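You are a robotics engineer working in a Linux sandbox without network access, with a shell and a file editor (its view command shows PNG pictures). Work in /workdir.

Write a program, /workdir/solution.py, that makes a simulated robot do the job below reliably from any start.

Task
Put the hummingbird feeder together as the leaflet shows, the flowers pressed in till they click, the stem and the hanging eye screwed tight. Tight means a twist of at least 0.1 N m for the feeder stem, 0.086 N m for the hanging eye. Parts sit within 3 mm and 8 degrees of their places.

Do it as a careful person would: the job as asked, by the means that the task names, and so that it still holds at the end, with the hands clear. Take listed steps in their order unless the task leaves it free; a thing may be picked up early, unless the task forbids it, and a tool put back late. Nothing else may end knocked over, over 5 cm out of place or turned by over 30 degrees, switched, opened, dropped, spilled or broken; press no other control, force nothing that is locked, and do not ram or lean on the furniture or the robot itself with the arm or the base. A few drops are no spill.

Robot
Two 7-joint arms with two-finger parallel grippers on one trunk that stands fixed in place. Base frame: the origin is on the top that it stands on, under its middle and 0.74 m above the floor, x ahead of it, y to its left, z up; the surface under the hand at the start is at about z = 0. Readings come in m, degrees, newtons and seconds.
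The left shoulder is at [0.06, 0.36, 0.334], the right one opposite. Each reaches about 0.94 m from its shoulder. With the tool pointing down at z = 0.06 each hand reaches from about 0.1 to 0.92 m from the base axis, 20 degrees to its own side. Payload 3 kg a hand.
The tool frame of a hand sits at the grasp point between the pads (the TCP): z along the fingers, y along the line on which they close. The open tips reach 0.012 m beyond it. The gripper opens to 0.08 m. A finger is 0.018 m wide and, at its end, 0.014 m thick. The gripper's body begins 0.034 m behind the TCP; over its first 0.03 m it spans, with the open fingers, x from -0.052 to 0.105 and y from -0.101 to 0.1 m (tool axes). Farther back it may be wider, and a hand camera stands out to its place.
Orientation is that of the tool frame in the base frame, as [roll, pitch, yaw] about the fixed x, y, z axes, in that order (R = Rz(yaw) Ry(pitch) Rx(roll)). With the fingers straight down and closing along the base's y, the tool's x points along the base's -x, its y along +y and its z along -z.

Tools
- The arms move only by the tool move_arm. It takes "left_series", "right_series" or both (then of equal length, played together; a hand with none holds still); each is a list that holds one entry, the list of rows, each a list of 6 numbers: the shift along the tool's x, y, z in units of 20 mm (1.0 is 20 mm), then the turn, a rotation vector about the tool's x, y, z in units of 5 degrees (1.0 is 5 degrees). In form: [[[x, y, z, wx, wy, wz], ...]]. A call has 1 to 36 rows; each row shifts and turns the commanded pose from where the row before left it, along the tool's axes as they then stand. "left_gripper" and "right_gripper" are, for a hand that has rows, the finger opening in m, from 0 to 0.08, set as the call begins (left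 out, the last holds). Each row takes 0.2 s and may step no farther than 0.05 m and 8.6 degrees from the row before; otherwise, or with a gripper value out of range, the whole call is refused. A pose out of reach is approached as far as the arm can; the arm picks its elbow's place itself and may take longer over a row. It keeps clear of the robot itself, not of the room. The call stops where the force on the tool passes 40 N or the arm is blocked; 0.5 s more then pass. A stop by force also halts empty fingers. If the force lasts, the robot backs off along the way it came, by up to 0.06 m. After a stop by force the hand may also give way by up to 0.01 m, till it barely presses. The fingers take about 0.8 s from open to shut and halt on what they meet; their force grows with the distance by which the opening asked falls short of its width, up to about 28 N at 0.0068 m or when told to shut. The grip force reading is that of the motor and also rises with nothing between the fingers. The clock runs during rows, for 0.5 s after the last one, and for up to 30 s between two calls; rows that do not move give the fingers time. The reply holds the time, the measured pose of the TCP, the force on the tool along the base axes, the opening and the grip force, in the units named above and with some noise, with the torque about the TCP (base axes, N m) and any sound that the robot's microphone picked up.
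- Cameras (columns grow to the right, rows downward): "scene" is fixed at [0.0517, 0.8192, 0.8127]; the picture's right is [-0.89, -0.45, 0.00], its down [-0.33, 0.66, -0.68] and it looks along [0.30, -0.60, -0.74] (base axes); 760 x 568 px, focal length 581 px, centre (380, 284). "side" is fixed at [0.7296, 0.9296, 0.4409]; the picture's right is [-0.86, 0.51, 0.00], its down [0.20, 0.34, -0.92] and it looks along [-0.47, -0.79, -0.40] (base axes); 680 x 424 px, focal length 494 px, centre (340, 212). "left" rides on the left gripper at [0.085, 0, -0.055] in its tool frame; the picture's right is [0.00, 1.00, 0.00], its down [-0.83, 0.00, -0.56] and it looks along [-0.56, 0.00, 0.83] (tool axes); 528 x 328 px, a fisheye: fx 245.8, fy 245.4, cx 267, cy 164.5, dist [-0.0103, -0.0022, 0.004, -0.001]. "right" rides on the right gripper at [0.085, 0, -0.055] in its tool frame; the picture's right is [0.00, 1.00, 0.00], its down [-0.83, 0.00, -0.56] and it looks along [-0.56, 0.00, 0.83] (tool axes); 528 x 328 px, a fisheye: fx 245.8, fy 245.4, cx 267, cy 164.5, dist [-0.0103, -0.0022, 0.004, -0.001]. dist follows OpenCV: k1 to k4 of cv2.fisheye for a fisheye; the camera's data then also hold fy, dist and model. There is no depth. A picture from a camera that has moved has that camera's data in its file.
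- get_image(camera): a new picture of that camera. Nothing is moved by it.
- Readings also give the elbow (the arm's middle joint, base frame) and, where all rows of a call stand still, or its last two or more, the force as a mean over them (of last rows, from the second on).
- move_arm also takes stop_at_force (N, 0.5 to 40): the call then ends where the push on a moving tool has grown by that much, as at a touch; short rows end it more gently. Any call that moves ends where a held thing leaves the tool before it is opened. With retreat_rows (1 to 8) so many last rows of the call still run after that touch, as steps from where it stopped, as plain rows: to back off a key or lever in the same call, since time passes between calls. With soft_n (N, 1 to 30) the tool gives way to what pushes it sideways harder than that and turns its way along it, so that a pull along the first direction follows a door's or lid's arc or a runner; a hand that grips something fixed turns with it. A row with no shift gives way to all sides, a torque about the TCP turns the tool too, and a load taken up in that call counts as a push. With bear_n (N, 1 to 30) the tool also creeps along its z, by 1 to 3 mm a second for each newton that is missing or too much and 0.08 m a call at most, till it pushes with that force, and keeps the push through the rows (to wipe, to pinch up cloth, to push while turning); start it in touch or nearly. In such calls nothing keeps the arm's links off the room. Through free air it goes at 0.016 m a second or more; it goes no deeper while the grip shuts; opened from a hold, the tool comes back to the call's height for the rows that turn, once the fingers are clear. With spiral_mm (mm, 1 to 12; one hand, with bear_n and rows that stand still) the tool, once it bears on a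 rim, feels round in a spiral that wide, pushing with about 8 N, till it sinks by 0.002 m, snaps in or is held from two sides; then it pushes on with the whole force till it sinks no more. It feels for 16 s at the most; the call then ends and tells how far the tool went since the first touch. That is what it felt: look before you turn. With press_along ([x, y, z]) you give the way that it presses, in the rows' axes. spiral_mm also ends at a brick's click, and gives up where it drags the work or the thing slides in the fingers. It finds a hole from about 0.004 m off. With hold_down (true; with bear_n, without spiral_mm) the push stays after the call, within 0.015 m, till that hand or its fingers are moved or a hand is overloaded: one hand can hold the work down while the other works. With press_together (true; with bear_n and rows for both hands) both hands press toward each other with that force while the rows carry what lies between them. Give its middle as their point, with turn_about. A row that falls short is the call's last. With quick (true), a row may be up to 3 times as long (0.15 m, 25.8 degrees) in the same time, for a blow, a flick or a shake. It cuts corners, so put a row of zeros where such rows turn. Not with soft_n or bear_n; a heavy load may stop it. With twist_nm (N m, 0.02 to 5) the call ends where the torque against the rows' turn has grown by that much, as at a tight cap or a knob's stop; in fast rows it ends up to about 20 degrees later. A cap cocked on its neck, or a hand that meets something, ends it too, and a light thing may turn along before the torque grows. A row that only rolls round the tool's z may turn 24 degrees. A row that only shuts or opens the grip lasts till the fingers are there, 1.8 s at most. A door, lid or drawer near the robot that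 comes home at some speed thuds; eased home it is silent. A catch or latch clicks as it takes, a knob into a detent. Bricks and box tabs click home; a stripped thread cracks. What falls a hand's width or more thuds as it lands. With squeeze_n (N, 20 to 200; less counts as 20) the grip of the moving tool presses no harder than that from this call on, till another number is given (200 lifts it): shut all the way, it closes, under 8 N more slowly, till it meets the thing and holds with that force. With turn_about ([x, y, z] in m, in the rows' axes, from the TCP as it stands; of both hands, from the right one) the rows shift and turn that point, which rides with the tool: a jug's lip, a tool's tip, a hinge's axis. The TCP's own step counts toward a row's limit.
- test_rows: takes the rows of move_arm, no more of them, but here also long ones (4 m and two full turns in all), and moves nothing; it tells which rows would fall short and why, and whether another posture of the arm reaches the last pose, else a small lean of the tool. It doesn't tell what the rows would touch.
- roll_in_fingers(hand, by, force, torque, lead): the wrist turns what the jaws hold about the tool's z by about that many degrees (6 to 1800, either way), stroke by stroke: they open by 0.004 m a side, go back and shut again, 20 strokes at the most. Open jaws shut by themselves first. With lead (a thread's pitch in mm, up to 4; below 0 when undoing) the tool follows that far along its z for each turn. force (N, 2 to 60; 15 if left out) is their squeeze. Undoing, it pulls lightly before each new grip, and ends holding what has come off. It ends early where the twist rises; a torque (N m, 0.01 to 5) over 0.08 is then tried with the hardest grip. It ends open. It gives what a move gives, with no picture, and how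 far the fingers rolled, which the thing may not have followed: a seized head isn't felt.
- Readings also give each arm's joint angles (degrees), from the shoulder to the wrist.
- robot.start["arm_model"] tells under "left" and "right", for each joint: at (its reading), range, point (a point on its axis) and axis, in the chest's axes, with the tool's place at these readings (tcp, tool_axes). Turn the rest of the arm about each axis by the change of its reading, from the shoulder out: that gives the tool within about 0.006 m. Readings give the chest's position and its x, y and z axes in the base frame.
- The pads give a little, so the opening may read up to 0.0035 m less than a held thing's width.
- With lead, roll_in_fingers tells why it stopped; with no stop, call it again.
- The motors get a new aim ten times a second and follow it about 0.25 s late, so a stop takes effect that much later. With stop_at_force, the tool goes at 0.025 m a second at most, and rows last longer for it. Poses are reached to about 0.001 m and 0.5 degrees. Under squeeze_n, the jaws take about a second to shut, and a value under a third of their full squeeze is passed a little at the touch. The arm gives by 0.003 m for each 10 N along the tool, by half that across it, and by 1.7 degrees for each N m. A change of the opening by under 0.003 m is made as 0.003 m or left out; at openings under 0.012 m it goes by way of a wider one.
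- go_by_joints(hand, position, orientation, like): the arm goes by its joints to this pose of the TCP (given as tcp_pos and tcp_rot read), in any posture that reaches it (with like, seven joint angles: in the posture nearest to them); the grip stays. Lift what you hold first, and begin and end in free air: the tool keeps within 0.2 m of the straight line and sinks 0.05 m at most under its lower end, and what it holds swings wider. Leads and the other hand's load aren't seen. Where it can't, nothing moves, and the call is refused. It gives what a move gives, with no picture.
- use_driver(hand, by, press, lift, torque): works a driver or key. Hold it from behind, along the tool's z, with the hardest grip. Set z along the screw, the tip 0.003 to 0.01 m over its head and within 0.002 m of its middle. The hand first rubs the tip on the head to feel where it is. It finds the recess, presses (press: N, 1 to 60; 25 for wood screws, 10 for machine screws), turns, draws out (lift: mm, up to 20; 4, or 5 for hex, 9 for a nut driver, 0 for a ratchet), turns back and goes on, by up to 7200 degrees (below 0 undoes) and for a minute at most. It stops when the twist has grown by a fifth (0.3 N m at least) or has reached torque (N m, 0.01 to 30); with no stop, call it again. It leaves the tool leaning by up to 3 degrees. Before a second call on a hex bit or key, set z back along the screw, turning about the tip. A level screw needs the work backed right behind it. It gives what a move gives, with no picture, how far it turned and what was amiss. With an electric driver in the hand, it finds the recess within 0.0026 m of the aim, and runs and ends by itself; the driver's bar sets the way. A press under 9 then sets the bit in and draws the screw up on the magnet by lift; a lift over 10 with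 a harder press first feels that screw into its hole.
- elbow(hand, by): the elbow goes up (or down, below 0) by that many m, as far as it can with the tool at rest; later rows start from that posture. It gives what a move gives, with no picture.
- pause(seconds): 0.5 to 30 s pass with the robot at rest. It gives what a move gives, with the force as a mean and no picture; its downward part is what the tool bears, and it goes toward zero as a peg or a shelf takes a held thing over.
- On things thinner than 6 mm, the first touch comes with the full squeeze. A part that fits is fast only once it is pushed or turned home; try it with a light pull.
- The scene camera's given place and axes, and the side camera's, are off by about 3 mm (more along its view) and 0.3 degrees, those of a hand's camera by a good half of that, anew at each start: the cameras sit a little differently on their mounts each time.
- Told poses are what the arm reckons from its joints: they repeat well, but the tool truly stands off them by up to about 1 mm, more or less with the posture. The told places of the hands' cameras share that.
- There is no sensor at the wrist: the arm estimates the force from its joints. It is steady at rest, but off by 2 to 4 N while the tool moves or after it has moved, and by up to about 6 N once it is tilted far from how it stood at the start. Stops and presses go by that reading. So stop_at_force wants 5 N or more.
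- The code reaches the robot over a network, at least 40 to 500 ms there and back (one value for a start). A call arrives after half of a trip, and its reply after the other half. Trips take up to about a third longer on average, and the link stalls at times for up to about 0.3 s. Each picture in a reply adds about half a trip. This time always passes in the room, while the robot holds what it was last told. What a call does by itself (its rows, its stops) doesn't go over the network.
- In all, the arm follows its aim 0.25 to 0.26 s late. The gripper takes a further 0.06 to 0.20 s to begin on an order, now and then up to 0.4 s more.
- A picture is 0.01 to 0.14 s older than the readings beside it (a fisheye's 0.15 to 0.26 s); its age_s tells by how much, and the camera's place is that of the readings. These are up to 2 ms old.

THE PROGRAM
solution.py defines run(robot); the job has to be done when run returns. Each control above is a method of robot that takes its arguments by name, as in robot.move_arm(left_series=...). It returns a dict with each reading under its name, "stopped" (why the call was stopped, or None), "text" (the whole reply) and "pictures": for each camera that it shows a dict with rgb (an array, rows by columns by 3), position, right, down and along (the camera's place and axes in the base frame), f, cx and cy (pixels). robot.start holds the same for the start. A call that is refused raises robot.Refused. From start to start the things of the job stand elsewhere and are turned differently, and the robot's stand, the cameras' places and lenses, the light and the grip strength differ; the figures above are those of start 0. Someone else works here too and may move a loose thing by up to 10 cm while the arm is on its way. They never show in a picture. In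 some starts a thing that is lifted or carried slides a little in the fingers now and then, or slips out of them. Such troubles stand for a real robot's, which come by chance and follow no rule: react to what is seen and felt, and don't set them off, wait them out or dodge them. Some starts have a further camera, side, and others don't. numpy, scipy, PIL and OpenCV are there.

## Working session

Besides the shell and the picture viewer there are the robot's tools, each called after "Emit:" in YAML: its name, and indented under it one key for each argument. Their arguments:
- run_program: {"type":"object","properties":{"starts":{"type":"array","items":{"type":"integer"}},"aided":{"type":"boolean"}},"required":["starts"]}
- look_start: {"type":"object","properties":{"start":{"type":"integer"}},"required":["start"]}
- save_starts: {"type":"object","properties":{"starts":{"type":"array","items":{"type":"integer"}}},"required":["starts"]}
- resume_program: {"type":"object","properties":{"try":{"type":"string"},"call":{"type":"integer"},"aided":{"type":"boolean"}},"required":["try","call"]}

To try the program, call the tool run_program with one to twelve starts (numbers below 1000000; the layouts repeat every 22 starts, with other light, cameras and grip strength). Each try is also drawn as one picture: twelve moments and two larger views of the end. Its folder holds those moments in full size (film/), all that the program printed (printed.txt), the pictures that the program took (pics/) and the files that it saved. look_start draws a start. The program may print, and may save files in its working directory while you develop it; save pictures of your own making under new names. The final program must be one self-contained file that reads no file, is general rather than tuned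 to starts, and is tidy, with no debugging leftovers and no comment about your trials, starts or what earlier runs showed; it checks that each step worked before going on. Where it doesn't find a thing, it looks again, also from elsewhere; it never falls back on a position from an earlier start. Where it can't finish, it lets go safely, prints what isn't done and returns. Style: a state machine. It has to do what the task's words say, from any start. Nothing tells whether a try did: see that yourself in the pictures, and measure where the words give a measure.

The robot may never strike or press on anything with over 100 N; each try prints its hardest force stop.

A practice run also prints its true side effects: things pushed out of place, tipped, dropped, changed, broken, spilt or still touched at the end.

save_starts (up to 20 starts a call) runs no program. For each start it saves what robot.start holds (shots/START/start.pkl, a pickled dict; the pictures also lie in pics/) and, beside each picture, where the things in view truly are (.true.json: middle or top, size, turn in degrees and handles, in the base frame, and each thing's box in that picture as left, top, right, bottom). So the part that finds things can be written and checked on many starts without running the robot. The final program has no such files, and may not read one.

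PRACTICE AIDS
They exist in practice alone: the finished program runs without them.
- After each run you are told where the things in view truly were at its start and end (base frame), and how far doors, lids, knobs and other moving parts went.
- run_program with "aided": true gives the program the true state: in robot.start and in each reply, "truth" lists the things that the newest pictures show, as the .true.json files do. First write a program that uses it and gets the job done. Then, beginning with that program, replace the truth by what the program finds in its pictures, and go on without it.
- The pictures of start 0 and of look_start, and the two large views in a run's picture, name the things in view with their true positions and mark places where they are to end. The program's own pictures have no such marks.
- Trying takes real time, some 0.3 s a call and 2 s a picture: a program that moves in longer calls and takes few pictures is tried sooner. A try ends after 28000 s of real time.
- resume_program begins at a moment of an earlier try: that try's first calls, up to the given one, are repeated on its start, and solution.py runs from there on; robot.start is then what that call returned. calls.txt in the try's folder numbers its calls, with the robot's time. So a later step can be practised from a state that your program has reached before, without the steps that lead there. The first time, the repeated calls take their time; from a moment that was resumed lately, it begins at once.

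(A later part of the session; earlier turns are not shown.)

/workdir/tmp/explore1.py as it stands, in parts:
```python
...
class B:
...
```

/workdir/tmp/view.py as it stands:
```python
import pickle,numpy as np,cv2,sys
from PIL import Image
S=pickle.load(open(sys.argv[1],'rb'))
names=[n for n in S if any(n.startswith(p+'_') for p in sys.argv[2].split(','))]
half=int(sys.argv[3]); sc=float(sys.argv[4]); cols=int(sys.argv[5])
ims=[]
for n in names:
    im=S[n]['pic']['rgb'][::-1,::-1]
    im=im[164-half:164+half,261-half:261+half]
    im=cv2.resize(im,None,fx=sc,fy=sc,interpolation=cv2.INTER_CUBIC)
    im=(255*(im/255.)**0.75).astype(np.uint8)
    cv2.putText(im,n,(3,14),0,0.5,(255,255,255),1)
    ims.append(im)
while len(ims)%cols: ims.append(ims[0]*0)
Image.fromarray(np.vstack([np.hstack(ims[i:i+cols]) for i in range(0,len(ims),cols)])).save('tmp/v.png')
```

View /workdir/tmp/v.png

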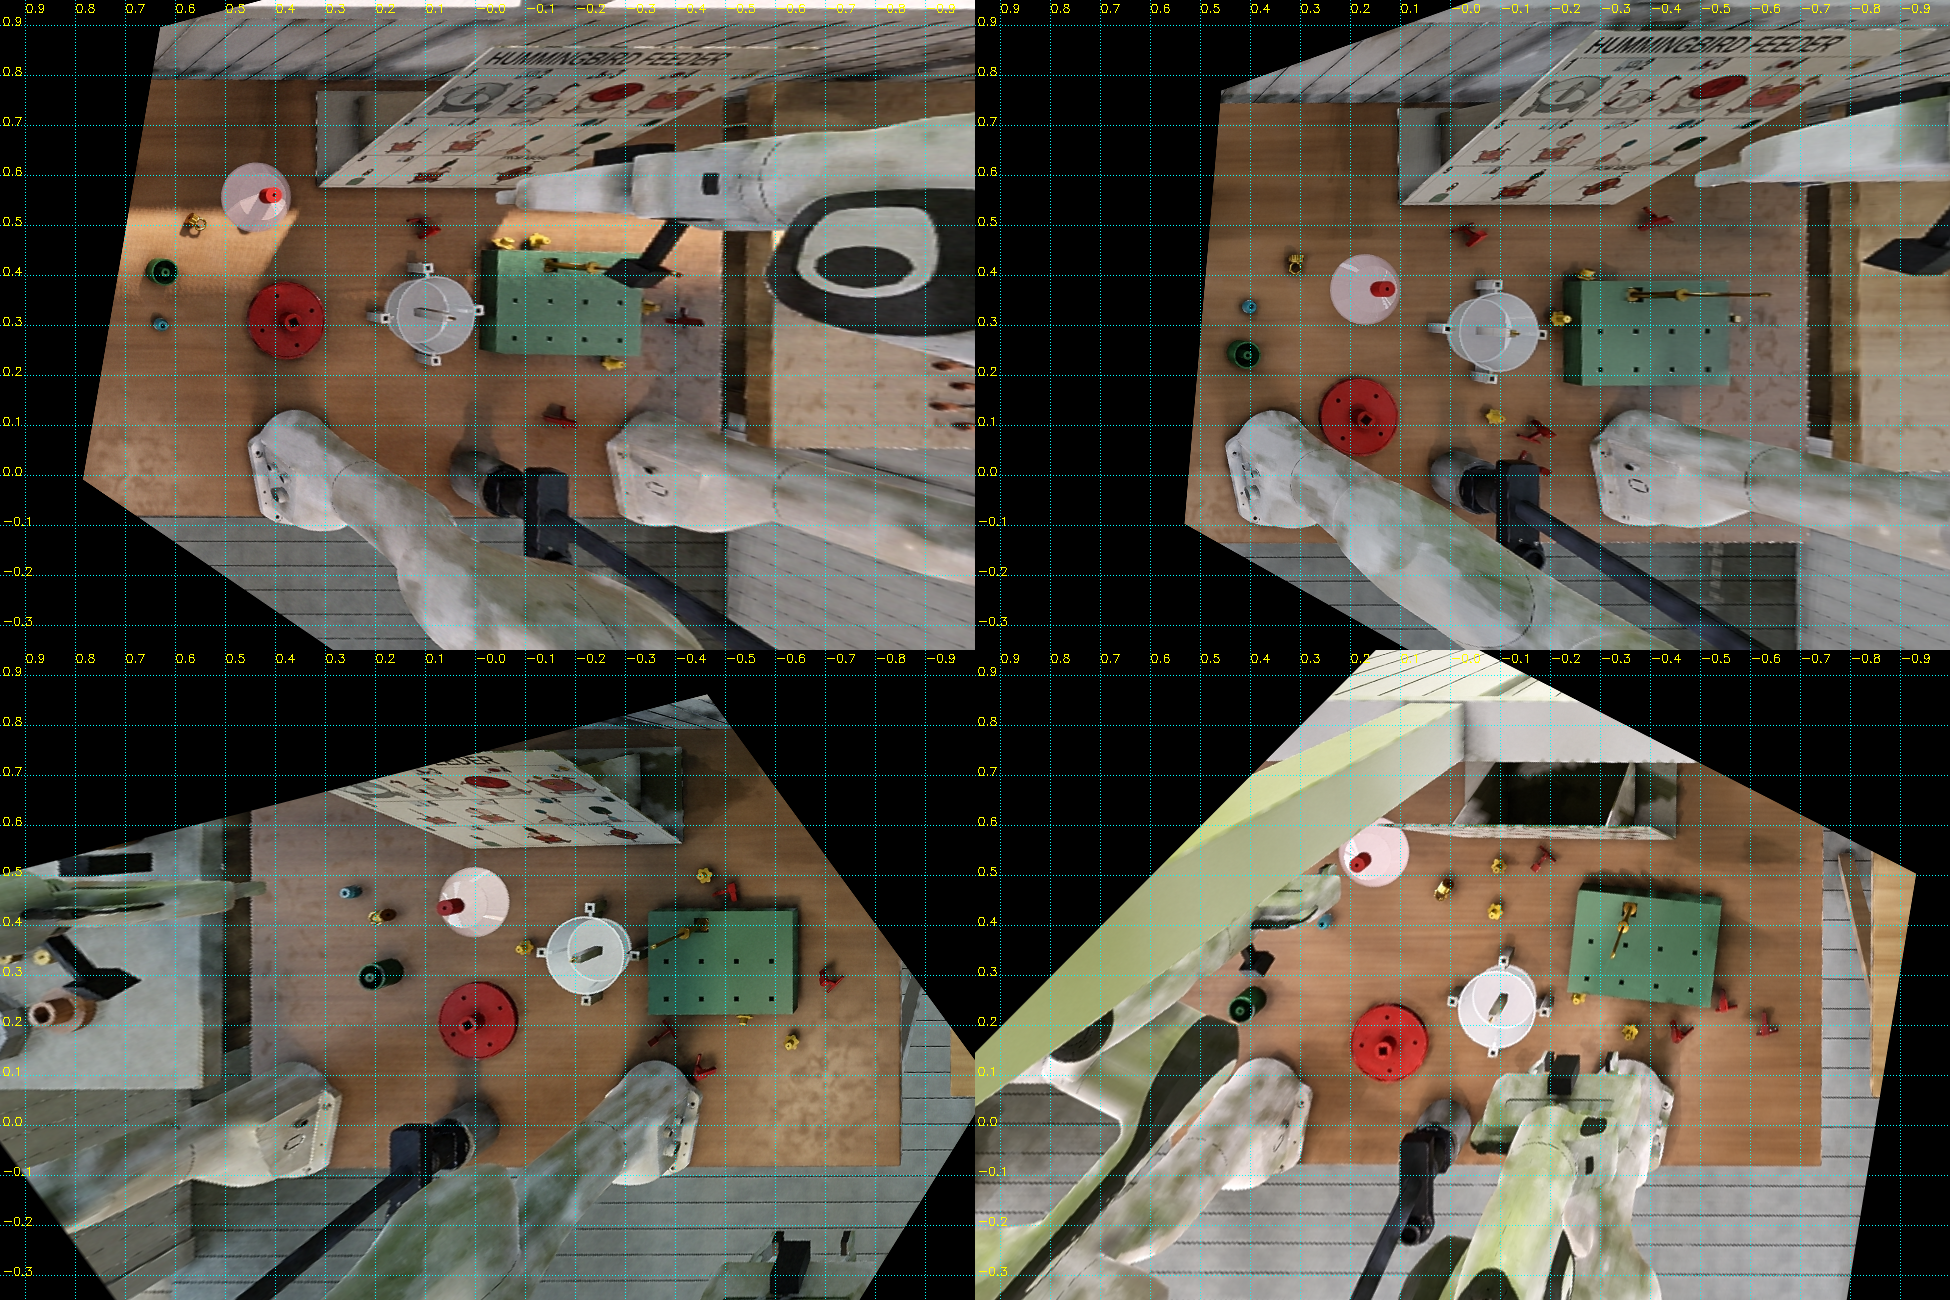

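```bash
cd /workdir; mkdir -p src; cat > src/a_head.py <<'E'
"""Assembles the hummingbird feeder of the leaflet with two arms and their hand cameras."""
import cv2
import numpy as np
from scipy import ndimage
from scipy.optimize import least_squares
from scipy.spatial.transform import Rotation

HANDS = ("left", "right")
UP = np.array([0.0, 0.0, 1.0])
MM = 0.001


# --------------------------------------------------------------------------------------------
# Poses (4 x 4 matrices; metres and degrees)
# --------------------------------------------------------------------------------------------

def unit(v):
    v = np.asarray(v, float)
    return v / np.maximum(np.linalg.norm(v, axis=-1, keepdims=True), 1e-12)


def pose(position=(0, 0, 0), rotation=np.eye(3)):
    T = np.eye(4)
    T[:3, :3] = rotation
    T[:3, 3] = position
    return T


def shift(x=0.0, y=0.0, z=0.0):
    return pose((x, y, z))


def turn(axis, degrees):
    """Turn about x, y or z (0, 1, 2); an array of angles gives a stack of poses."""
    a = np.radians(degrees)
    T = np.zeros(np.shape(a) + (4, 4))
    i, j = (axis + 1) % 3, (axis + 2) % 3
    T[..., axis, axis] = T[..., 3, 3] = 1.0
    T[..., i, i] = T[..., j, j] = np.cos(a)
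    T[..., j, i] = np.sin(a)
    T[..., i, j] = -np.sin(a)
    return T


def inv(T):
    out = np.zeros_like(T)
    out[..., :3, :3] = np.swapaxes(T[..., :3, :3], -1, -2)
    out[..., :3, 3] = -np.einsum("...ij,...j->...i", out[..., :3, :3], T[..., :3, 3])
    out[..., 3, 3] = 1.0
    return out


def apply(T, points):
    return np.asarray(points, float) @ np.swapaxes(T[..., :3, :3], -1, -2) + (
        T[:3, 3] if T.ndim == 2 else T[..., None, :3, 3])


def moved(T, by):
    """The pose shifted along the base axes."""
    return pose(by) @ T


def nudge(step):
    """The pose of a small step: three shifts, then a rotation vector in radians."""
    return pose(step[:3], Rotation.from_rotvec(step[3:6]).as_matrix())


def rotvec(R):
    return Rotation.from_matrix(R).as_rotvec()


def angle(a, b):
    return np.degrees(np.arccos(np.clip(np.sum(unit(a) * unit(b), axis=-1), -1, 1)))


def gap_between(A, B):
    """Distance (m) and angle (degrees) between two poses."""
    return (np.linalg.norm(A[:3, 3] - B[:3, 3]),
            np.degrees(np.linalg.norm(rotvec(A[:3, :3].T @ B[:3, :3]))))


def blend(A, B, share):
    R = A[:3, :3] @ Rotation.from_rotvec(share * rotvec(A[:3, :3].T @ B[:3, :3])).as_matrix()
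    return pose(A[:3, 3] + share * (B[:3, 3] - A[:3, 3]), R)


def heading(v):
    return np.degrees(np.arctan2(v[1], v[0]))


def wrap(degrees, period=360.0):
    return (degrees + period / 2) % period - period / 2


def frame(position, z, y):
    """The pose with this z axis and a y axis as near to y as can be."""
    z = unit(z)
    x = unit(np.cross(y, z))
    return pose(position, np.stack([x, np.cross(z, x), z], axis=1))


DOWN = turn(1, 180.0)
E
cat > src/b_kin.py <<'E'


# --------------------------------------------------------------------------------------------
# Arm kinematics (joint angles as they are read, in degrees; the left arm mirrors the right)
# --------------------------------------------------------------------------------------------

SHOULDER = np.array([0.06, -0.36, 0.334])
UPPER_ARM, ELBOW_OFFSET, FOREARM, WRIST_OFFSET, WRIST_TO_TCP = 0.316, 0.0825, 0.384, 0.088, 0.207
JOINT_RANGE = np.array([[-164, 164], [-99, 99], [-164, 164], [6, 174], [-164, 164], [-33, 179],
                        [-209, 119]], float)
JOINT_SIGN = np.array([1, 1, 1, -1, 1, -1, 1.0])
JOINT_ZERO = np.array([0, 0, 0, 0, 0, 180, 0.0])
LINKS = [pose(SHOULDER), turn(0, -90), turn(0, 90) @ shift(z=UPPER_ARM),
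         shift(ELBOW_OFFSET) @ turn(0, 90), shift(-ELBOW_OFFSET) @ turn(0, -90) @ shift(z=FOREARM),
         turn(0, 90), shift(WRIST_OFFSET) @ turn(0, 90)]
MIRROR = np.diag([1.0, -1.0, 1.0, 1.0])


def sided(hand, T):
    return MIRROR @ T @ MIRROR if hand == "left" else T


def link_frames(hand, joints):
    """The frames of the seven links and of the tool, shape (..., 8, 4, 4)."""
    q = np.asarray(joints, float) * JOINT_SIGN + JOINT_ZERO
    T, frames = np.eye(4), []
    for i, link in enumerate(LINKS):
        T = T @ link @ turn(2, q[..., i])
        frames.append(T)
    frames.append(T @ shift(z=WRIST_TO_TCP))
    return sided(hand, np.stack(frames, axis=-3))


def tool_pose(hand, joints):
    return link_frames(hand, joints)[..., 7, :, :]


def postures(hand, T, margin=4.0, step=4.0):
    """All the joint angles that put the tool at T, sampled along the last joint."""
    T = sided(hand, T)
    q7 = np.arange(JOINT_RANGE[6, 0] + margin, JOINT_RANGE[6, 1] - margin, step)
    wrist = T @ shift(z=-WRIST_TO_TCP) @ turn(2, -q7) @ inv(LINKS[6])
    v = apply(inv(wrist), SHOULDER[None])[:, 0]
    upper, lower = np.hypot(UPPER_ARM, ELBOW_OFFSET), np.hypot(FOREARM, ELBOW_OFFSET)
    cosine = (upper ** 2 + lower ** 2 - np.sum(v * v, axis=1)) / (2 * upper * lower)
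    q4 = (np.arccos(np.clip(cosine, -1, 1)) - np.pi - np.arctan2(ELBOW_OFFSET, UPPER_ARM)
          - np.arctan2(ELBOW_OFFSET, FOREARM))
    ux = ELBOW_OFFSET * (1 - np.cos(q4)) - UPPER_ARM * np.sin(q4)
    uy = ELBOW_OFFSET * np.sin(q4) - UPPER_ARM * np.cos(q4) - FOREARM
    ok = np.tile((np.abs(cosine) < 1) & (np.abs(v[:, 2]) < np.abs(ux)), 2)
    q5 = np.arcsin(np.clip(v[:, 2] / ux, -1, 1))
    q5 = np.concatenate([q5, np.pi - q5])[ok]
    q7, q4, ux, uy, v, wrist = (np.concatenate([a, a])[ok] for a in (q7, q4, ux, uy, v, wrist))
    q6 = np.arctan2(uy, ux * np.cos(q5)) - np.arctan2(v[:, 1], v[:, 0])
    q4, q5, q6 = np.degrees([q4, q5, q6])
    R = wrist @ inv(LINKS[3] @ turn(2, q4) @ LINKS[4] @ turn(2, q5) @ LINKS[5] @ turn(2, q6))
    found = []
    for s in (1, -1):
        q1 = np.degrees(np.arctan2(s * R[:, 1, 2], s * R[:, 0, 2]))
        q2 = s * np.degrees(np.arccos(np.clip(R[:, 2, 2], -1, 1)))
        q3 = np.degrees(np.arctan2(s * R[:, 2, 1], -s * R[:, 2, 0]))
        found.append(np.stack([q1, q2, q3, -q4, wrap(q5), wrap(180 - q6), q7], axis=1))
    found = np.concatenate(found)
    return found[joint_margin(found) > margin]


def joint_margin(joints):
    return np.minimum(joints - JOINT_RANGE[:, 0], JOINT_RANGE[:, 1] - joints).min(axis=-1)


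def jacobian(hand, frames):
    """Tool shift (m) and turn (radians) for a radian of each joint."""
    axes = frames[..., :7, :3, 2] * (JOINT_SIGN * (-1 if hand == "left" else 1))[:, None]
    levers = frames[..., 7:, :3, 3] - frames[..., :7, :3, 3]
    return np.swapaxes(np.concatenate([np.cross(axes, levers), axes], axis=-1), -1, -2)


def follow(hand, joints, poses):
    """The joint angles with which the arm tracks these tool poses; None where it cannot."""
    track = []
    q = np.array(joints, float)
    for T in poses:
        for _ in range(6):
            frames = link_frames(hand, q)
            error = np.concatenate([T[:3, 3] - frames[7, :3, 3],
                                    rotvec(T[:3, :3] @ frames[7, :3, :3].T)])
            if np.abs(error).max() < 2e-4:
                break
            J = jacobian(hand, frames)
            q = q + np.degrees(J.T @ np.linalg.solve(J @ J.T + 1e-5 * np.eye(6), error))
        else:
            return None
        if joint_margin(q) < 1.5 or np.abs(q - (track[-1] if track else joints)).max() > 20:
            return None
        track.append(q)
    return np.array(track)
E
cat > tmp/tk.py <<'E'
exec(open('src/a_head.py').read()+open('src/b_kin.py').read())
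import pickle,time
np.set_printoptions(precision=2,suppress=True,linewidth=200)
def told(s,h): return pose(s[h+'_tcp_pos'],Rotation.from_euler('xyz',s[h+'_tcp_rot'],degrees=True).as_matrix())
for n in (0,1,12):
    s=pickle.load(open(f'shots/{n}/start.pkl','rb'))
    for h in HANDS:
        q=s[h+'_joint angles']; T=told(s,h)
        print(h,q,gap_between(tool_pose(h,q),T), link_frames(h,q)[3,:3,3],s[h+'_elbow'])
        t=time.time();P=postures(h,T);t=time.time()-t
        print(len(P),t,max(gap_between(tool_pose(h,p),T) for p in P),P[np.argmin(np.abs(P-q).sum(1))])
T=pose([0.3503, -0.1, 0.0789],Rotation.from_euler('xyz',[179.8, 0.1, -135.1],degrees=True).as_matrix())
print(gap_between(tool_pose('right',[14.6, 30.4, 35.0, 126.0, 147.7, -32.4, -151.1]),T))
s=pickle.load(open(f'shots/0/start.pkl','rb'))
for h,p in (('left',[0.3998, 0.4998, 0.3504]),):
    A=told(s,h);B=pose(p,DOWN[:3,:3])
    print(follow(h,s[h+'_joint angles'],[blend(A,B,k/10) for k in range(1,11)])[-1],[-6.9, -34.2, -13.9, 147.9, -8.5, 65.7, -15.0])
E
python3 tmp/tk.py
```

```text
left [3.6, -26.9, 1.4, 144.5, 0.7, 62.3, 4.4] (np.float64(0.0004417302164565941), np.float64(179.97579244130918)) [-0.01  0.36  0.65] [-0.0091, 0.3622, 0.6529]
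37 0.0006315708160400391 (np.float64(5.026748538604307e-16), np.float64(1.4461636198188234e-14)) [   0.11  -26.97    4.57  144.5     2.33   62.31 -177.  ]
right [22.1, -4.9, 5.5, 122.6, 0.6, 62.3, 27.4] (np.float64(0.0008643231884056558), np.float64(179.99907618688817)) [ 0.11 -0.33  0.66] [0.108, -0.332, 0.6561]
49 0.0005297660827636719 (np.float64(5.743794908190346e-16), np.float64(6.188345236071645e-14)) [  16.61   -4.95   10.81  122.5     1.05   62.37 -153.  ]
left [-11.8, -40.5, 0.6, 160.6, 0.5, 59.8, -11.5] (np.float64(0.000666879098382595), np.float64(179.9945707425967)) [-0.08  0.33  0.63] [-0.0789, 0.3299, 0.628]
26 0.0004990100860595703 (np.float64(2.603703785810335e-16), np.float64(3.280516830926752e-15)) [ -14.2   -40.54    2.9   160.65    2.2    59.77 -193.  ]
right [23.6, 8.4, 5.3, 115.1, -0.9, 56.5, 29.4] (np.float64(0.0008080682377834389), np.float64(179.93971971259523)) [ 0.17 -0.3   0.63] [0.1739, -0.302, 0.6351]
41 0.0003941059112548828 (np.float64(4.996003610813204e-16), np.float64(5.81501686877814e-14)) [  11.46    8.79   17.95  115.16   -3.24   56.51 -149.  ]
left [33.2, 11.2, 5.5, 107.8, -1.3, 61.0, 39.3] (np.float64(0.00028138963884421386), np.float64(179.92515353472018)) [0.17 0.28 0.63] [0.174, 0.2759, 0.6281]
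38 0.0005013942718505859 (np.float64(7.568246841395413e-16), np.float64(6.98201602979943e-14)) [  35.09   11.17    3.52  107.82   -0.94   61.02 -141.  ]
right [-88.7, -19.7, -0.1, 145.2, 0.0, 54.5, -88.8] (np.float64(0.00033502715334604127), np.float64(179.90585294687668)) [ 0.06 -0.33  0.66] [0.0591, -0.331, 0.6589]
30 0.00044417381286621094 (np.float64(3.7675062959647363e-16), np.float64(2.871453199526528e-14)) [-89.18 -19.68   0.39 145.14   0.16  54.53  91.  ]
(np.float64(0.00032021691996183025), np.float64(179.9858242120846))Traceback (most recent call last):
  File "/workdir/tmp/tk.py", line 17, in <module>
    print(follow(h,s[h+'_joint angles'],[blend(A,B,k/10) for k in range(1,11)])[-1],[-6.9, -34.2, -13.9, 147.9, -8.5, 65.7, -15.0])
          ~~~~~~~~~~~~~~~~~~~~~~~~~~~~~~~~~~~~~~~~~~~~~~~~~~~~~~~~~~~~~~~~~~~~~^^^^
TypeError: 'NoneType' object is not subscriptable
```

```bash
cd /workdir; python3 - <<'E'
s=open('src/b_kin.py').read()
s=s.replace('MIRROR = np.diag','FLANGE = shift(z=WRIST_TO_TCP) @ turn(2, 180)\nMIRROR = np.diag').replace('frames.append(T @ shift(z=WRIST_TO_TCP))','frames.append(T @ FLANGE)').replace('T @ shift(z=-WRIST_TO_TCP) @ turn(2, -q7)','T @ inv(FLANGE) @ turn(2, -q7)')
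open('src/b_kin.py','w').write(s)
E
python3 tmp/tk.py | tail -4
cat > tmp/dev1.py <<'E'

import pickle,time
np.set_printoptions(precision=4,suppress=True,linewidth=200)
def told(s,h): return pose(s[h+'_tcp_pos'],Rotation.from_euler('xyz',s[h+'_tcp_rot'],degrees=True).as_matrix())
CAM=frame([0.085,0,-0.055],[-0.564,0,0.826],[-0.826,0,-0.564])
class B:
    def __init__(s,robot):
        s.r=robot; s.last=robot.start; s.shots={}
    def T(s,h): return told(s.last,h)
    def q(s,h): return np.array(s.last[h+'_joint angles'])
    def line(s,h,T,quiet=False,step=0.03,**kw):
        A=s.T(h); d,a=gap_between(A,T); n=int(max(d/step,a/8))+1
        rows=[];P=A
        for k in range(1,n+1):
            Q=blend(A,T,k/n); D=inv(P)@Q; P=Q
            rows.append(list(D[:3,3]/0.02)+list(np.degrees(rotvec(D[:3,:3]))/5))
        pred=follow(h,s.q(h),[blend(A,T,k/n) for k in range(1,n+1)])
        t=s.last['t']
        s.last=s.r.move_arm(**{h+'_series':[rows]},**kw)
        if not quiet: print('line',h,'%.4f %.2f'%gap_between(s.T(h),T),s.last['stopped'],'dq',None if pred is None else (s.q(h)-pred[-1]).round(1),'dt %.1f'%(s.last['t']-t))
    def go(s,h,T):
        P=postures(h,T); q=s.q(h)
        cost=np.abs(P-q).max(1)+2*np.abs(P[:,2])+3*np.maximum(0,25-joint_margin(P))+3*np.maximum(0,15-P[:,5])
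        like=P[np.argmin(cost)]
        t=s.last['t'];rt=time.time()
        try:
            s.last=s.r.go_by_joints(hand=h,position=list(T[:3,3]),orientation=list(Rotation.from_matrix(T[:3,:3]).as_euler('xyz',degrees=True)),like=list(like))
        except s.r.Refused as e:
            print('REFUSED',e,like); return
        print('go',h,'%.4f %.2f'%gap_between(s.T(h),T),s.last['stopped'],like.round(),'dq',(s.q(h)-like).round(1),'move %.0f dt %.1f real %.1f'%(np.abs(like-q).max(),s.last['t']-t,time.time()-rt))
    def grip(s,h,w,**kw):
        s.last=s.r.move_arm(**{h+'_series':[[[0]*6]],h+'_gripper':w},**kw)
        print('grip',h,w,s.last[h+'_finger_gap'],s.last[h+'_gripper_force'])
    def snap(s,h,name):
        s.last=s.r.pause(seconds=0.5)
        r=s.r.get_image(camera=h)
        s.shots[name]=dict(pic=r['pictures'][h],hand=h,pose={k:s.T(k) for k in HANDS},q={k:s.q(k) for k in HANDS},gap={k:s.last[k+'_finger_gap'] for k in HANDS},truth=r.get('truth'))
    def view(s,h,name,c,yaw,pitch,d):
        R=turn(2,yaw)@turn(1,-pitch)@DOWN
        C=R@CAM; T=moved(R,np.array(c)-C[:3,2]*d-C[:3,3])
        s.go(h,T); s.snap(h,name)
def thing(robot,name):
    T=robot.start['truth']
    return [t for t in T if t['name']==name]
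def run(robot):
    b=B(robot)
    b.go('right',moved(DOWN,[0.4,-0.4,0.35]))
    b.go('left',moved(DOWN,[0.4,0.3,0.3]))
    c=[0.365,0.300,0.012]
    for k,(y,p,d) in enumerate([(0,-20,0.16),(0,0,0.16),(0,20,0.16),(-60,25,0.16),(-60,-20,0.13),(60,22,0.16),(60,-20,0.13)]): b.view('left',f'cover_{k}',c,y,p,d)
    b.line('left',moved(b.T('left'),[0,0,0.15]))
    b.go('left',moved(DOWN,[0.35,0.07,0.25]))
    c=[0.342,0.072,0.04]
    for k,(y,p,d) in enumerate([(0,-25,0.22),(0,0,0.18),(0,25,0.19),(-45,35,0.18),(-45,-20,0.15),(-90,35,0.18),(-90,0,0.15),(-135,0,0.15),(-135,30,0.18)]): b.view('left',f'basin_{k}',c,y,p,d)
    b.line('left',moved(b.T('left'),[0,0,0.2]))
    b.go('left',moved(DOWN,[0.42,0.15,0.3]))
    b.go('right',moved(turn(2,90)@DOWN,[0.42,-0.25,0.35]))
    for k,(y,z) in enumerate([(0,0.3),(90,0.3),(-90,0.3),(0,0.22)]):
        b.go('left',moved(turn(2,y)@DOWN,[0.42,0.15,z]))
        if k==0: b.view('right','x',[0.42,0.15,0.335],90,56,0.27)
        b.snap('right',f'hand_{k}')
    b.grip('left',0.0); b.snap('right','hand_4'); b.snap('left','own_0')
    b.grip('left',0.012); b.snap('left','own_1')
    b.grip('left',0.03); b.snap('left','own_2')
    b.grip('left',0.08); b.snap('left','own_3')
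    b.go('right',moved(turn(2,90)@DOWN,[0.42,-0.25,0.35]))
    b.go('right',moved(DOWN,[0.408,-0.168,0.22]))
    b.grip('right',0.03)
    b.line('right',moved(DOWN,[0.408,-0.168,0.135]))
    b.grip('right',0.0)
    b.line('right',moved(DOWN,[0.408,-0.168,0.25]))
    b.snap('right','stemown_0')
    b.line('right',moved(DOWN,[0.408,-0.168,0.40]))
    b.go('left',moved(turn(2,-90)@DOWN,[0.42,0.15,0.28]))
    b.view('left','stem_0',[0.408,-0.168,0.30],-90,56,0.25)
    b.view('left','stem_1',[0.408,-0.168,0.285],-90,75,0.23)
    pickle.dump(b.shots,open('shots.pkl','wb'))
E
cat src/a_head.py src/b_kin.py tmp/dev1.py > solution.py
```

```text
right [-88.7, -19.7, -0.1, 145.2, 0.0, 54.5, -88.8] (np.float64(0.00033502715334604127), np.float64(0.10000000000000013)) [ 0.06 -0.33  0.66] [0.0591, -0.331, 0.6589]
41 0.00035119056701660156 (np.float64(3.927683650008203e-16), np.float64(2.691552233996989e-14)) [-89.18 -19.68   0.39 145.14   0.16  54.53 -89.  ]
(np.float64(0.00032021691996183025), np.float64(0.04140235066688474))
[ -6.8  -34.18 -13.98 147.82  -8.56  65.8  -14.9 ] [-6.9, -34.2, -13.9, 147.9, -8.5, 65.7, -15.0]
```

Emit:
run_program:
  starts: [17]
  aided: true

```text
start 17: the program ran to its end; ended at 143 s after 100 calls; force stops 1, the hardest at 48 N; side effects: hb stem is still touched; picture: runs/006_start17/film.png
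truly, at the start (base frame, m): feeder basin middle [0.342, 0.072, 0.032], turned -91.0 degrees; feeder cover middle [0.365, 0.3, 0.011], turned -173.0 degrees; perch middle [0.492, -0.195, 0.009], turned -88.0 degrees; perch middle [0.35, -0.438, 0.009], turned -73.0 degrees; perch middle [0.477, -0.026, 0.009], turned 160.0 degrees; perch middle [0.338, -0.317, 0.026], turned -90.0 degrees; rain guard middle [0.596, 0.379, 0.024], turned 82.0 degrees; bead middle [0.258, 0.594, 0.009], turned 122.0 degrees; ant moat middle [0.354, 0.438, 0.015], turned 15.0 degrees; feeding flower middle [0.452, -0.244, 0.012], turned 93.0 degrees; feeding flower middle [0.232, -0.372, 0.012], turned -136.0 degrees; feeding flower middle [0.2, -0.049, 0.012], turned -62.0 degrees; feeding flower middle [0.214, -0.128, 0.012], turned -39.0 degrees; feeder stem middle [0.408, -0.168, 0.081], turned -90.0 degrees; hanging eye middle [0.282, 0.497, 0.012], turned -121.0 degrees; leaflet middle [0.654, 0.032, 0.133], turned -94.0 degrees
truly, at the end (base frame, m): feeder basin middle [0.409, 0.104, 0.032], turned -116.0 degrees; feeder cover middle [0.365, 0.3, 0.011], turned -173.0 degrees; perch middle [0.492, -0.195, 0.009], turned -88.0 degrees; perch middle [0.35, -0.438, 0.009], turned -73.0 degrees; perch middle [0.477, -0.026, 0.009], turned 160.0 degrees; perch middle [0.338, -0.317, 0.026], turned -90.0 degrees; rain guard middle [0.596, 0.379, 0.024], turned 82.0 degrees; bead middle [0.258, 0.594, 0.009], turned 122.0 degrees; ant moat middle [0.354, 0.438, 0.015], turned 15.0 degrees; feeding flower middle [0.452, -0.244, 0.012], turned 93.0 degrees; feeding flower middle [0.232, -0.372, 0.012], turned -136.0 degrees; feeding flower middle [0.2, -0.049, 0.012], turned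 -62.0 degrees; feeding flower middle [0.214, -0.128, 0.012], turned -39.0 degrees; feeder stem middle [0.408, -0.169, 0.345], turned -90.0 degrees; hanging eye middle [0.282, 0.497, 0.012], turned -121.0 degrees; leaflet middle [0.654, 0.032, 0.133], turned -94.0 degrees
left 0.0006 0.22 None [-84.  80.  68. 162. -98.  40. -17.] dq [ 0.8 -1.4  0.1 -0.1  0.3 -1.1  0.6] move 134 dt 5.1 real 2.5
go left 0.0006 0.10 None [ 51.   3.  -6. 156.   1.  21. -45.] dq [-4.4  0.1  4.3 -0.2 -0.5  0.2  0.2] move 135 dt 5.5 real 2.7
go left 0.0006 0.28 None [ 43.   3.   3. 156.  -0.  21. -89.] dq [ 0.8  0.1 -0.8 -0.2 -0.   0.3 -0.1] move 44 dt 2.1 real 0.9
go left 0.0007 0.17 None [  11.    8.   18.  147.   41.   42. -141.] dq [-0.1 -0.   0.1  0.1  0.1 -0.1 -0.1] move 52 dt 2.3 real 1.0
line left 0.0013 0.14 None dq [ 0.5 -0.1 -0.6  0.  -0.2 -0.   0.1] dt 2.2
go left 0.0003 0.25 None [ 33. -21.  -2. 145.  -1.  55.  31.] dq [-1.7 -0.1  1.7  0.2  0.7 -0.3 -0.8] move 158 dt 4.6 real 2.2
go right 0.0004 0.14 None [ 17. -31.  -0. 147.  -0.  65. -73.] dq [ 1.7 -0.1 -1.5  0.  -1.  -0.1  0.9] move 68 dt 2.4 real 1.4
go left 0.0003 0.35 None [ 33. -21.  -2. 145.  -1.  55.  31.] dq [-1.7 -0.2  1.7  0.2  0.7 -0.3 -0.8] move 2 dt 0.8 real 0.4
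go right 0.0003 0.31 None [  51.  -22.  -17.  146.   68.   41. -105.] dq [-0.3  0.   0.4  0.1 -0.1 -0.1  0. ] move 69 dt 2.6 real 1.2
go left 0.0006 0.22 None [-28. -35.  54. 144.  32.  63.  95.] dq [ 1.3  1.  -1.2  0.1 -1.1 -0.6  1.1] move 65 dt 2.7 real 1.3
go left 0.0002 0.14 None [ 26. -21.   4. 145.   2.  55. -61.] dq [-0.  -0.   0.1  0.  -0.1 -0.   0.1] move 157 dt 4.7 real 2.1
go left 0.0002 0.14 None [ 33. -12.  -3. 151.  -1.  41.  31.] dq [-1.2  0.1  1.2 -0.1  0.5  0.1 -0.5] move 92 dt 3.2 real 1.4
grip left 0.0 0.0 29.3
grip left 0.012 0.012 0.1
grip left 0.03 0.03 0.1
grip left 0.08 0.0796 0.0
go right 0.0006 0.14 None [ 17. -31.  -0. 147.  -0.  65. -73.] dq [ 0.5 -0.1 -0.4  0.  -0.4 -0.1  0.3] move 68 dt 2.7 real 1.2
go right 0.0001 0.22 None [ 23. -16.   6. 154.   3.  41.  27.] dq [-0.5  0.   0.6 -0.1  0.1  0.3 -0.1] move 100 dt 3.2 real 1.4
grip right 0.03 0.0301 0.1
line right 0.0005 0.22 None dq [-0.2  0.   0.3  0.1 -0.4 -0.3  0.4] dt 1.2
grip right 0.0 0.006 38.1
line right 0.0013 0.14 None dq [-0.1 -0.1  0.  -0.1  0.   0.3 -0.3] dt 1.4
line right 0.0007 0.14 None dq [ 1.1  0.  -1.  -0.  -0.5  0.1  0.4] dt 1.9
go left 0.0004 0.14 None [ 26. -19.   4. 147.   2.  52. -61.] dq [ 0.   0.1 -0.1 -0.   0.2 -0.  -0.2] move 91 dt 3.1 real 2.7
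go left 0.0002 0.30 None [  28.  -16.   11.  145.   83.   43. -113.] dq [ 0.3  0.  -0.2  0.  -0.1 -0.3  0.1] move 81 dt 2.7 real 2.2
go left 0.0006 0.23 None [  84.   -6.  -49.  146.  108.   54. -145.] dq [-4.2  0.4  4.1  0.1  0.6  0.5 -0.2] move 60 dt 2.6 real 2.0
```

```bash
cd /workdir; head -22 runs/006_start17/printed.txt | cut -c1-260;  python3 tmp/view.py runs/006_start17/shots.pkl cover,basin,hand,stem,stemown 163 1.0 6
```

```text
go right 0.0003 0.22 None [ -4. -38.  -3. 152.  -2.  67.  -5.] dq [-0.6  0.   0.4  0.   0.5 -0.  -0.5] move 28 dt 1.6 real 0.8
go left 0.0007 0.22 None [ 12. -35.  -2. 157.  -1.  58.  11.] dq [-0.2 -0.3  0.2  0.3  0.2 -0.3 -0.2] move 27 dt 1.6 real 0.8
go left 0.0007 0.19 None [-10.   5.  18. 155.   2.  40.   7.] dq [ 6.9 -0.1 -6.8 -0.1  0.9  0.1 -0.5] move 40 dt 2.1 real 1.0
go left 0.0004 0.28 None [-57. -13.  83. 169.  47.  18. -21.] dq [ 1.7  1.4 -2.2  0.6 -3.1 -1.5  2.3] move 71 dt 2.8 real 1.2
go left 0.0006 0.36 None [  32.    1.  -26.  162. -153.    3. -201.] dq [-3.9  0.   4.1 -0.2 -1.7 -0.3  1.8] move 197 dt 5.7 real 2.5
REFUSED it found no way there; nothing moved [-114.7874   53.7451   66.3898  169.5709  -98.7998   25.5503  -13.    ]
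go left 0.0007 0.15 None [ 12.   9.   6. 156. -28.  32. -17.] dq [ 3.1 -0.1 -2.8 -0.1  1.  -0.  -0.8] move 182 dt 5.3 real 2.4
go left 0.0962 73.94 stopped (left hand): the force on the tool passed its limit at 48 N (the readings are from after the stop); the commanded pose is now the measured one [128.  41. -72. 168.  66.  22.  51.] dq [-69.7 -21.2  46.9 -17.1 -42.5  19.2 -39.4] move
go left 0.0003 0.25 None [ 15.   8. -10. 160.  44.  29.  23.] dq [-0.9  0.   0.9  0.   0.2 -0.2  0. ] move 44 dt 2.3 real 1.2
line left 0.0017 0.00 None dq [-1.6 -0.   1.3 -0.   0.6  0.3 -0.6] dt 2.2
go left 0.0008 0.20 None [ 39. -17.   7. 150.   3.  47.  43.] dq [-1.6 -0.   1.7  0.   0.5  0.2 -0.3] move 30 dt 2.4 real 1.4
go left 0.0004 0.00 None [ 24.   4.  14. 139.  17.  59.  27.] dq [ 3.6 -0.  -3.7 -0.1  0.2  0.2 -0.2] move 21 dt 1.6 real 0.8
go left 0.0006 0.20 None [ 44.  -3.   4. 158.   0.  25.  47.] dq [-11.2  -0.2  11.5   0.1   1.2  -0.2  -0.9] move 34 dt 1.9 real 0.9
REFUSED it found no way there; nothing moved [-12.8528 -13.2892  66.0588 165.5008 -58.1585   9.3449 111.    ]
go left 0.0007 0.16 None [159.  45. -82. 168. 141.  32. -93.] dq [ 0.8  2.   0.7  0.3 -0.6  1.1  2.5] move 139 dt 5.6 real 2.7
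go left 0.0007 0.22 None [ 51.  13.  -6. 137.   2.  50.  -1.] dq [-1.4  0.   1.3 -0.1 -0.5  0.3  0.2] move 138 dt 4.4 real 2.1
go left 0.0006 0.22 None [-84.  80.  68. 162. -98.  40. -17.] dq [ 0.8 -1.4  0.1 -0.1  0.3 -1.1  0.6] move 134 dt 5.1 real 2.5
go left 0.0006 0.10 None [ 51.   3.  -6. 156.   1.  21. -45.] dq [-4.4  0.1  4.3 -0.2 -0.5  0.2  0.2] move 135 dt 5.5 real 2.7
go left 0.0006 0.28 None [ 43.   3.   3. 156.  -0.  21. -89.] dq [ 0.8  0.1 -0.8 -0.2 -0.   0.3 -0.1] move 44 dt 2.1 real 0.9
go left 0.0007 0.17 None [  11.    8.   18.  147.   41.   42. -141.] dq [-0.1 -0.   0.1  0.1  0.1 -0.1 -0.1] move 52 dt 2.3 real 1.0
line left 0.0013 0.14 None dq [ 0.5 -0.1 -0.6  0.  -0.2 -0.   0.1] dt 2.2
go left 0.0003 0.25 None [ 33. -21.  -2. 145.  -1.  55.  31.] dq [-1.7 -0.1  1.7  0.2  0.7 -0.3 -0.8] move 158 dt 4.6 real 2.2
```

View /workdir/tmp/v.png

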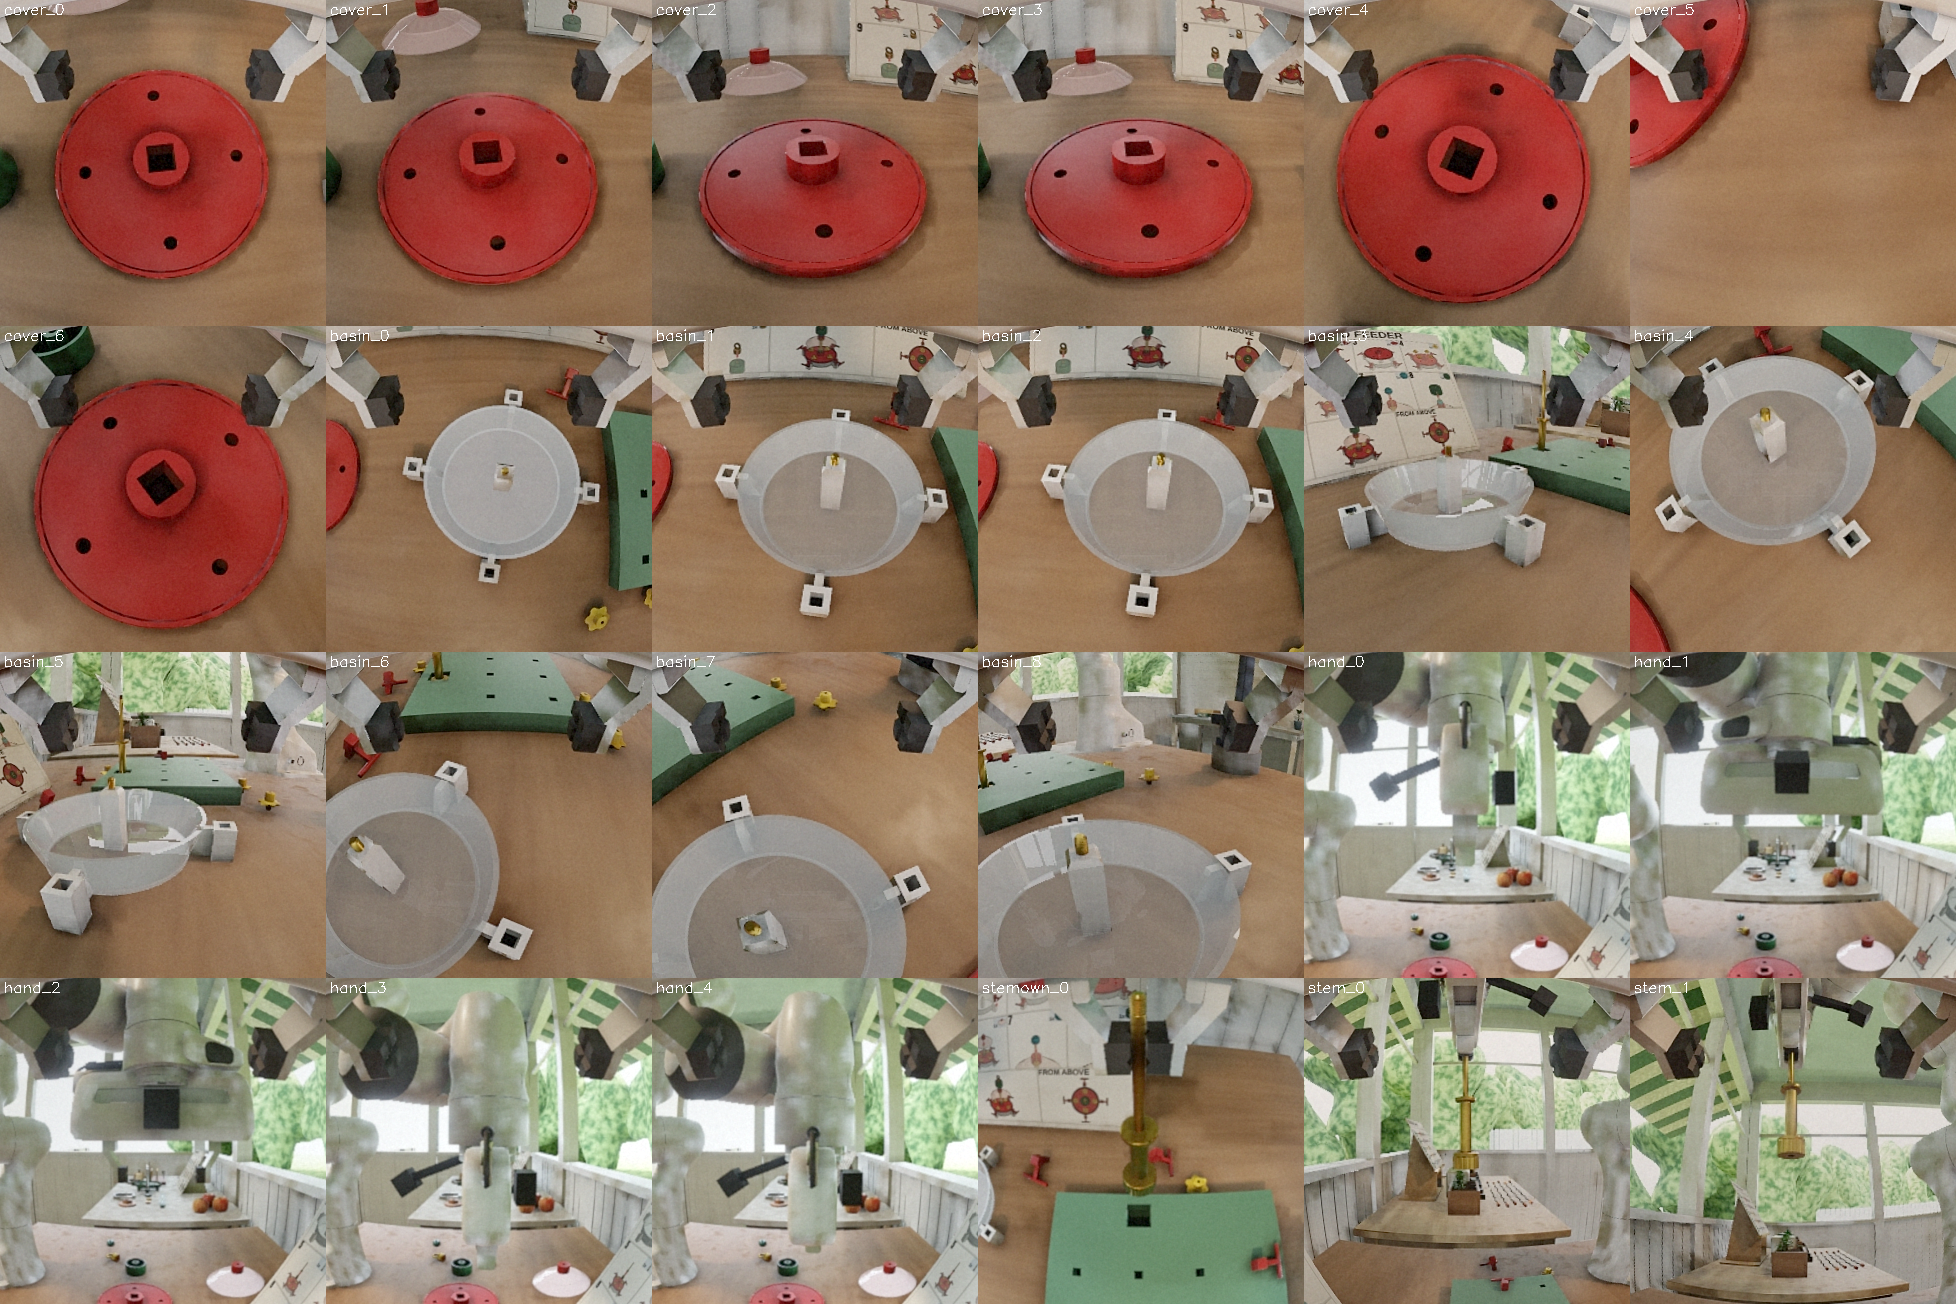

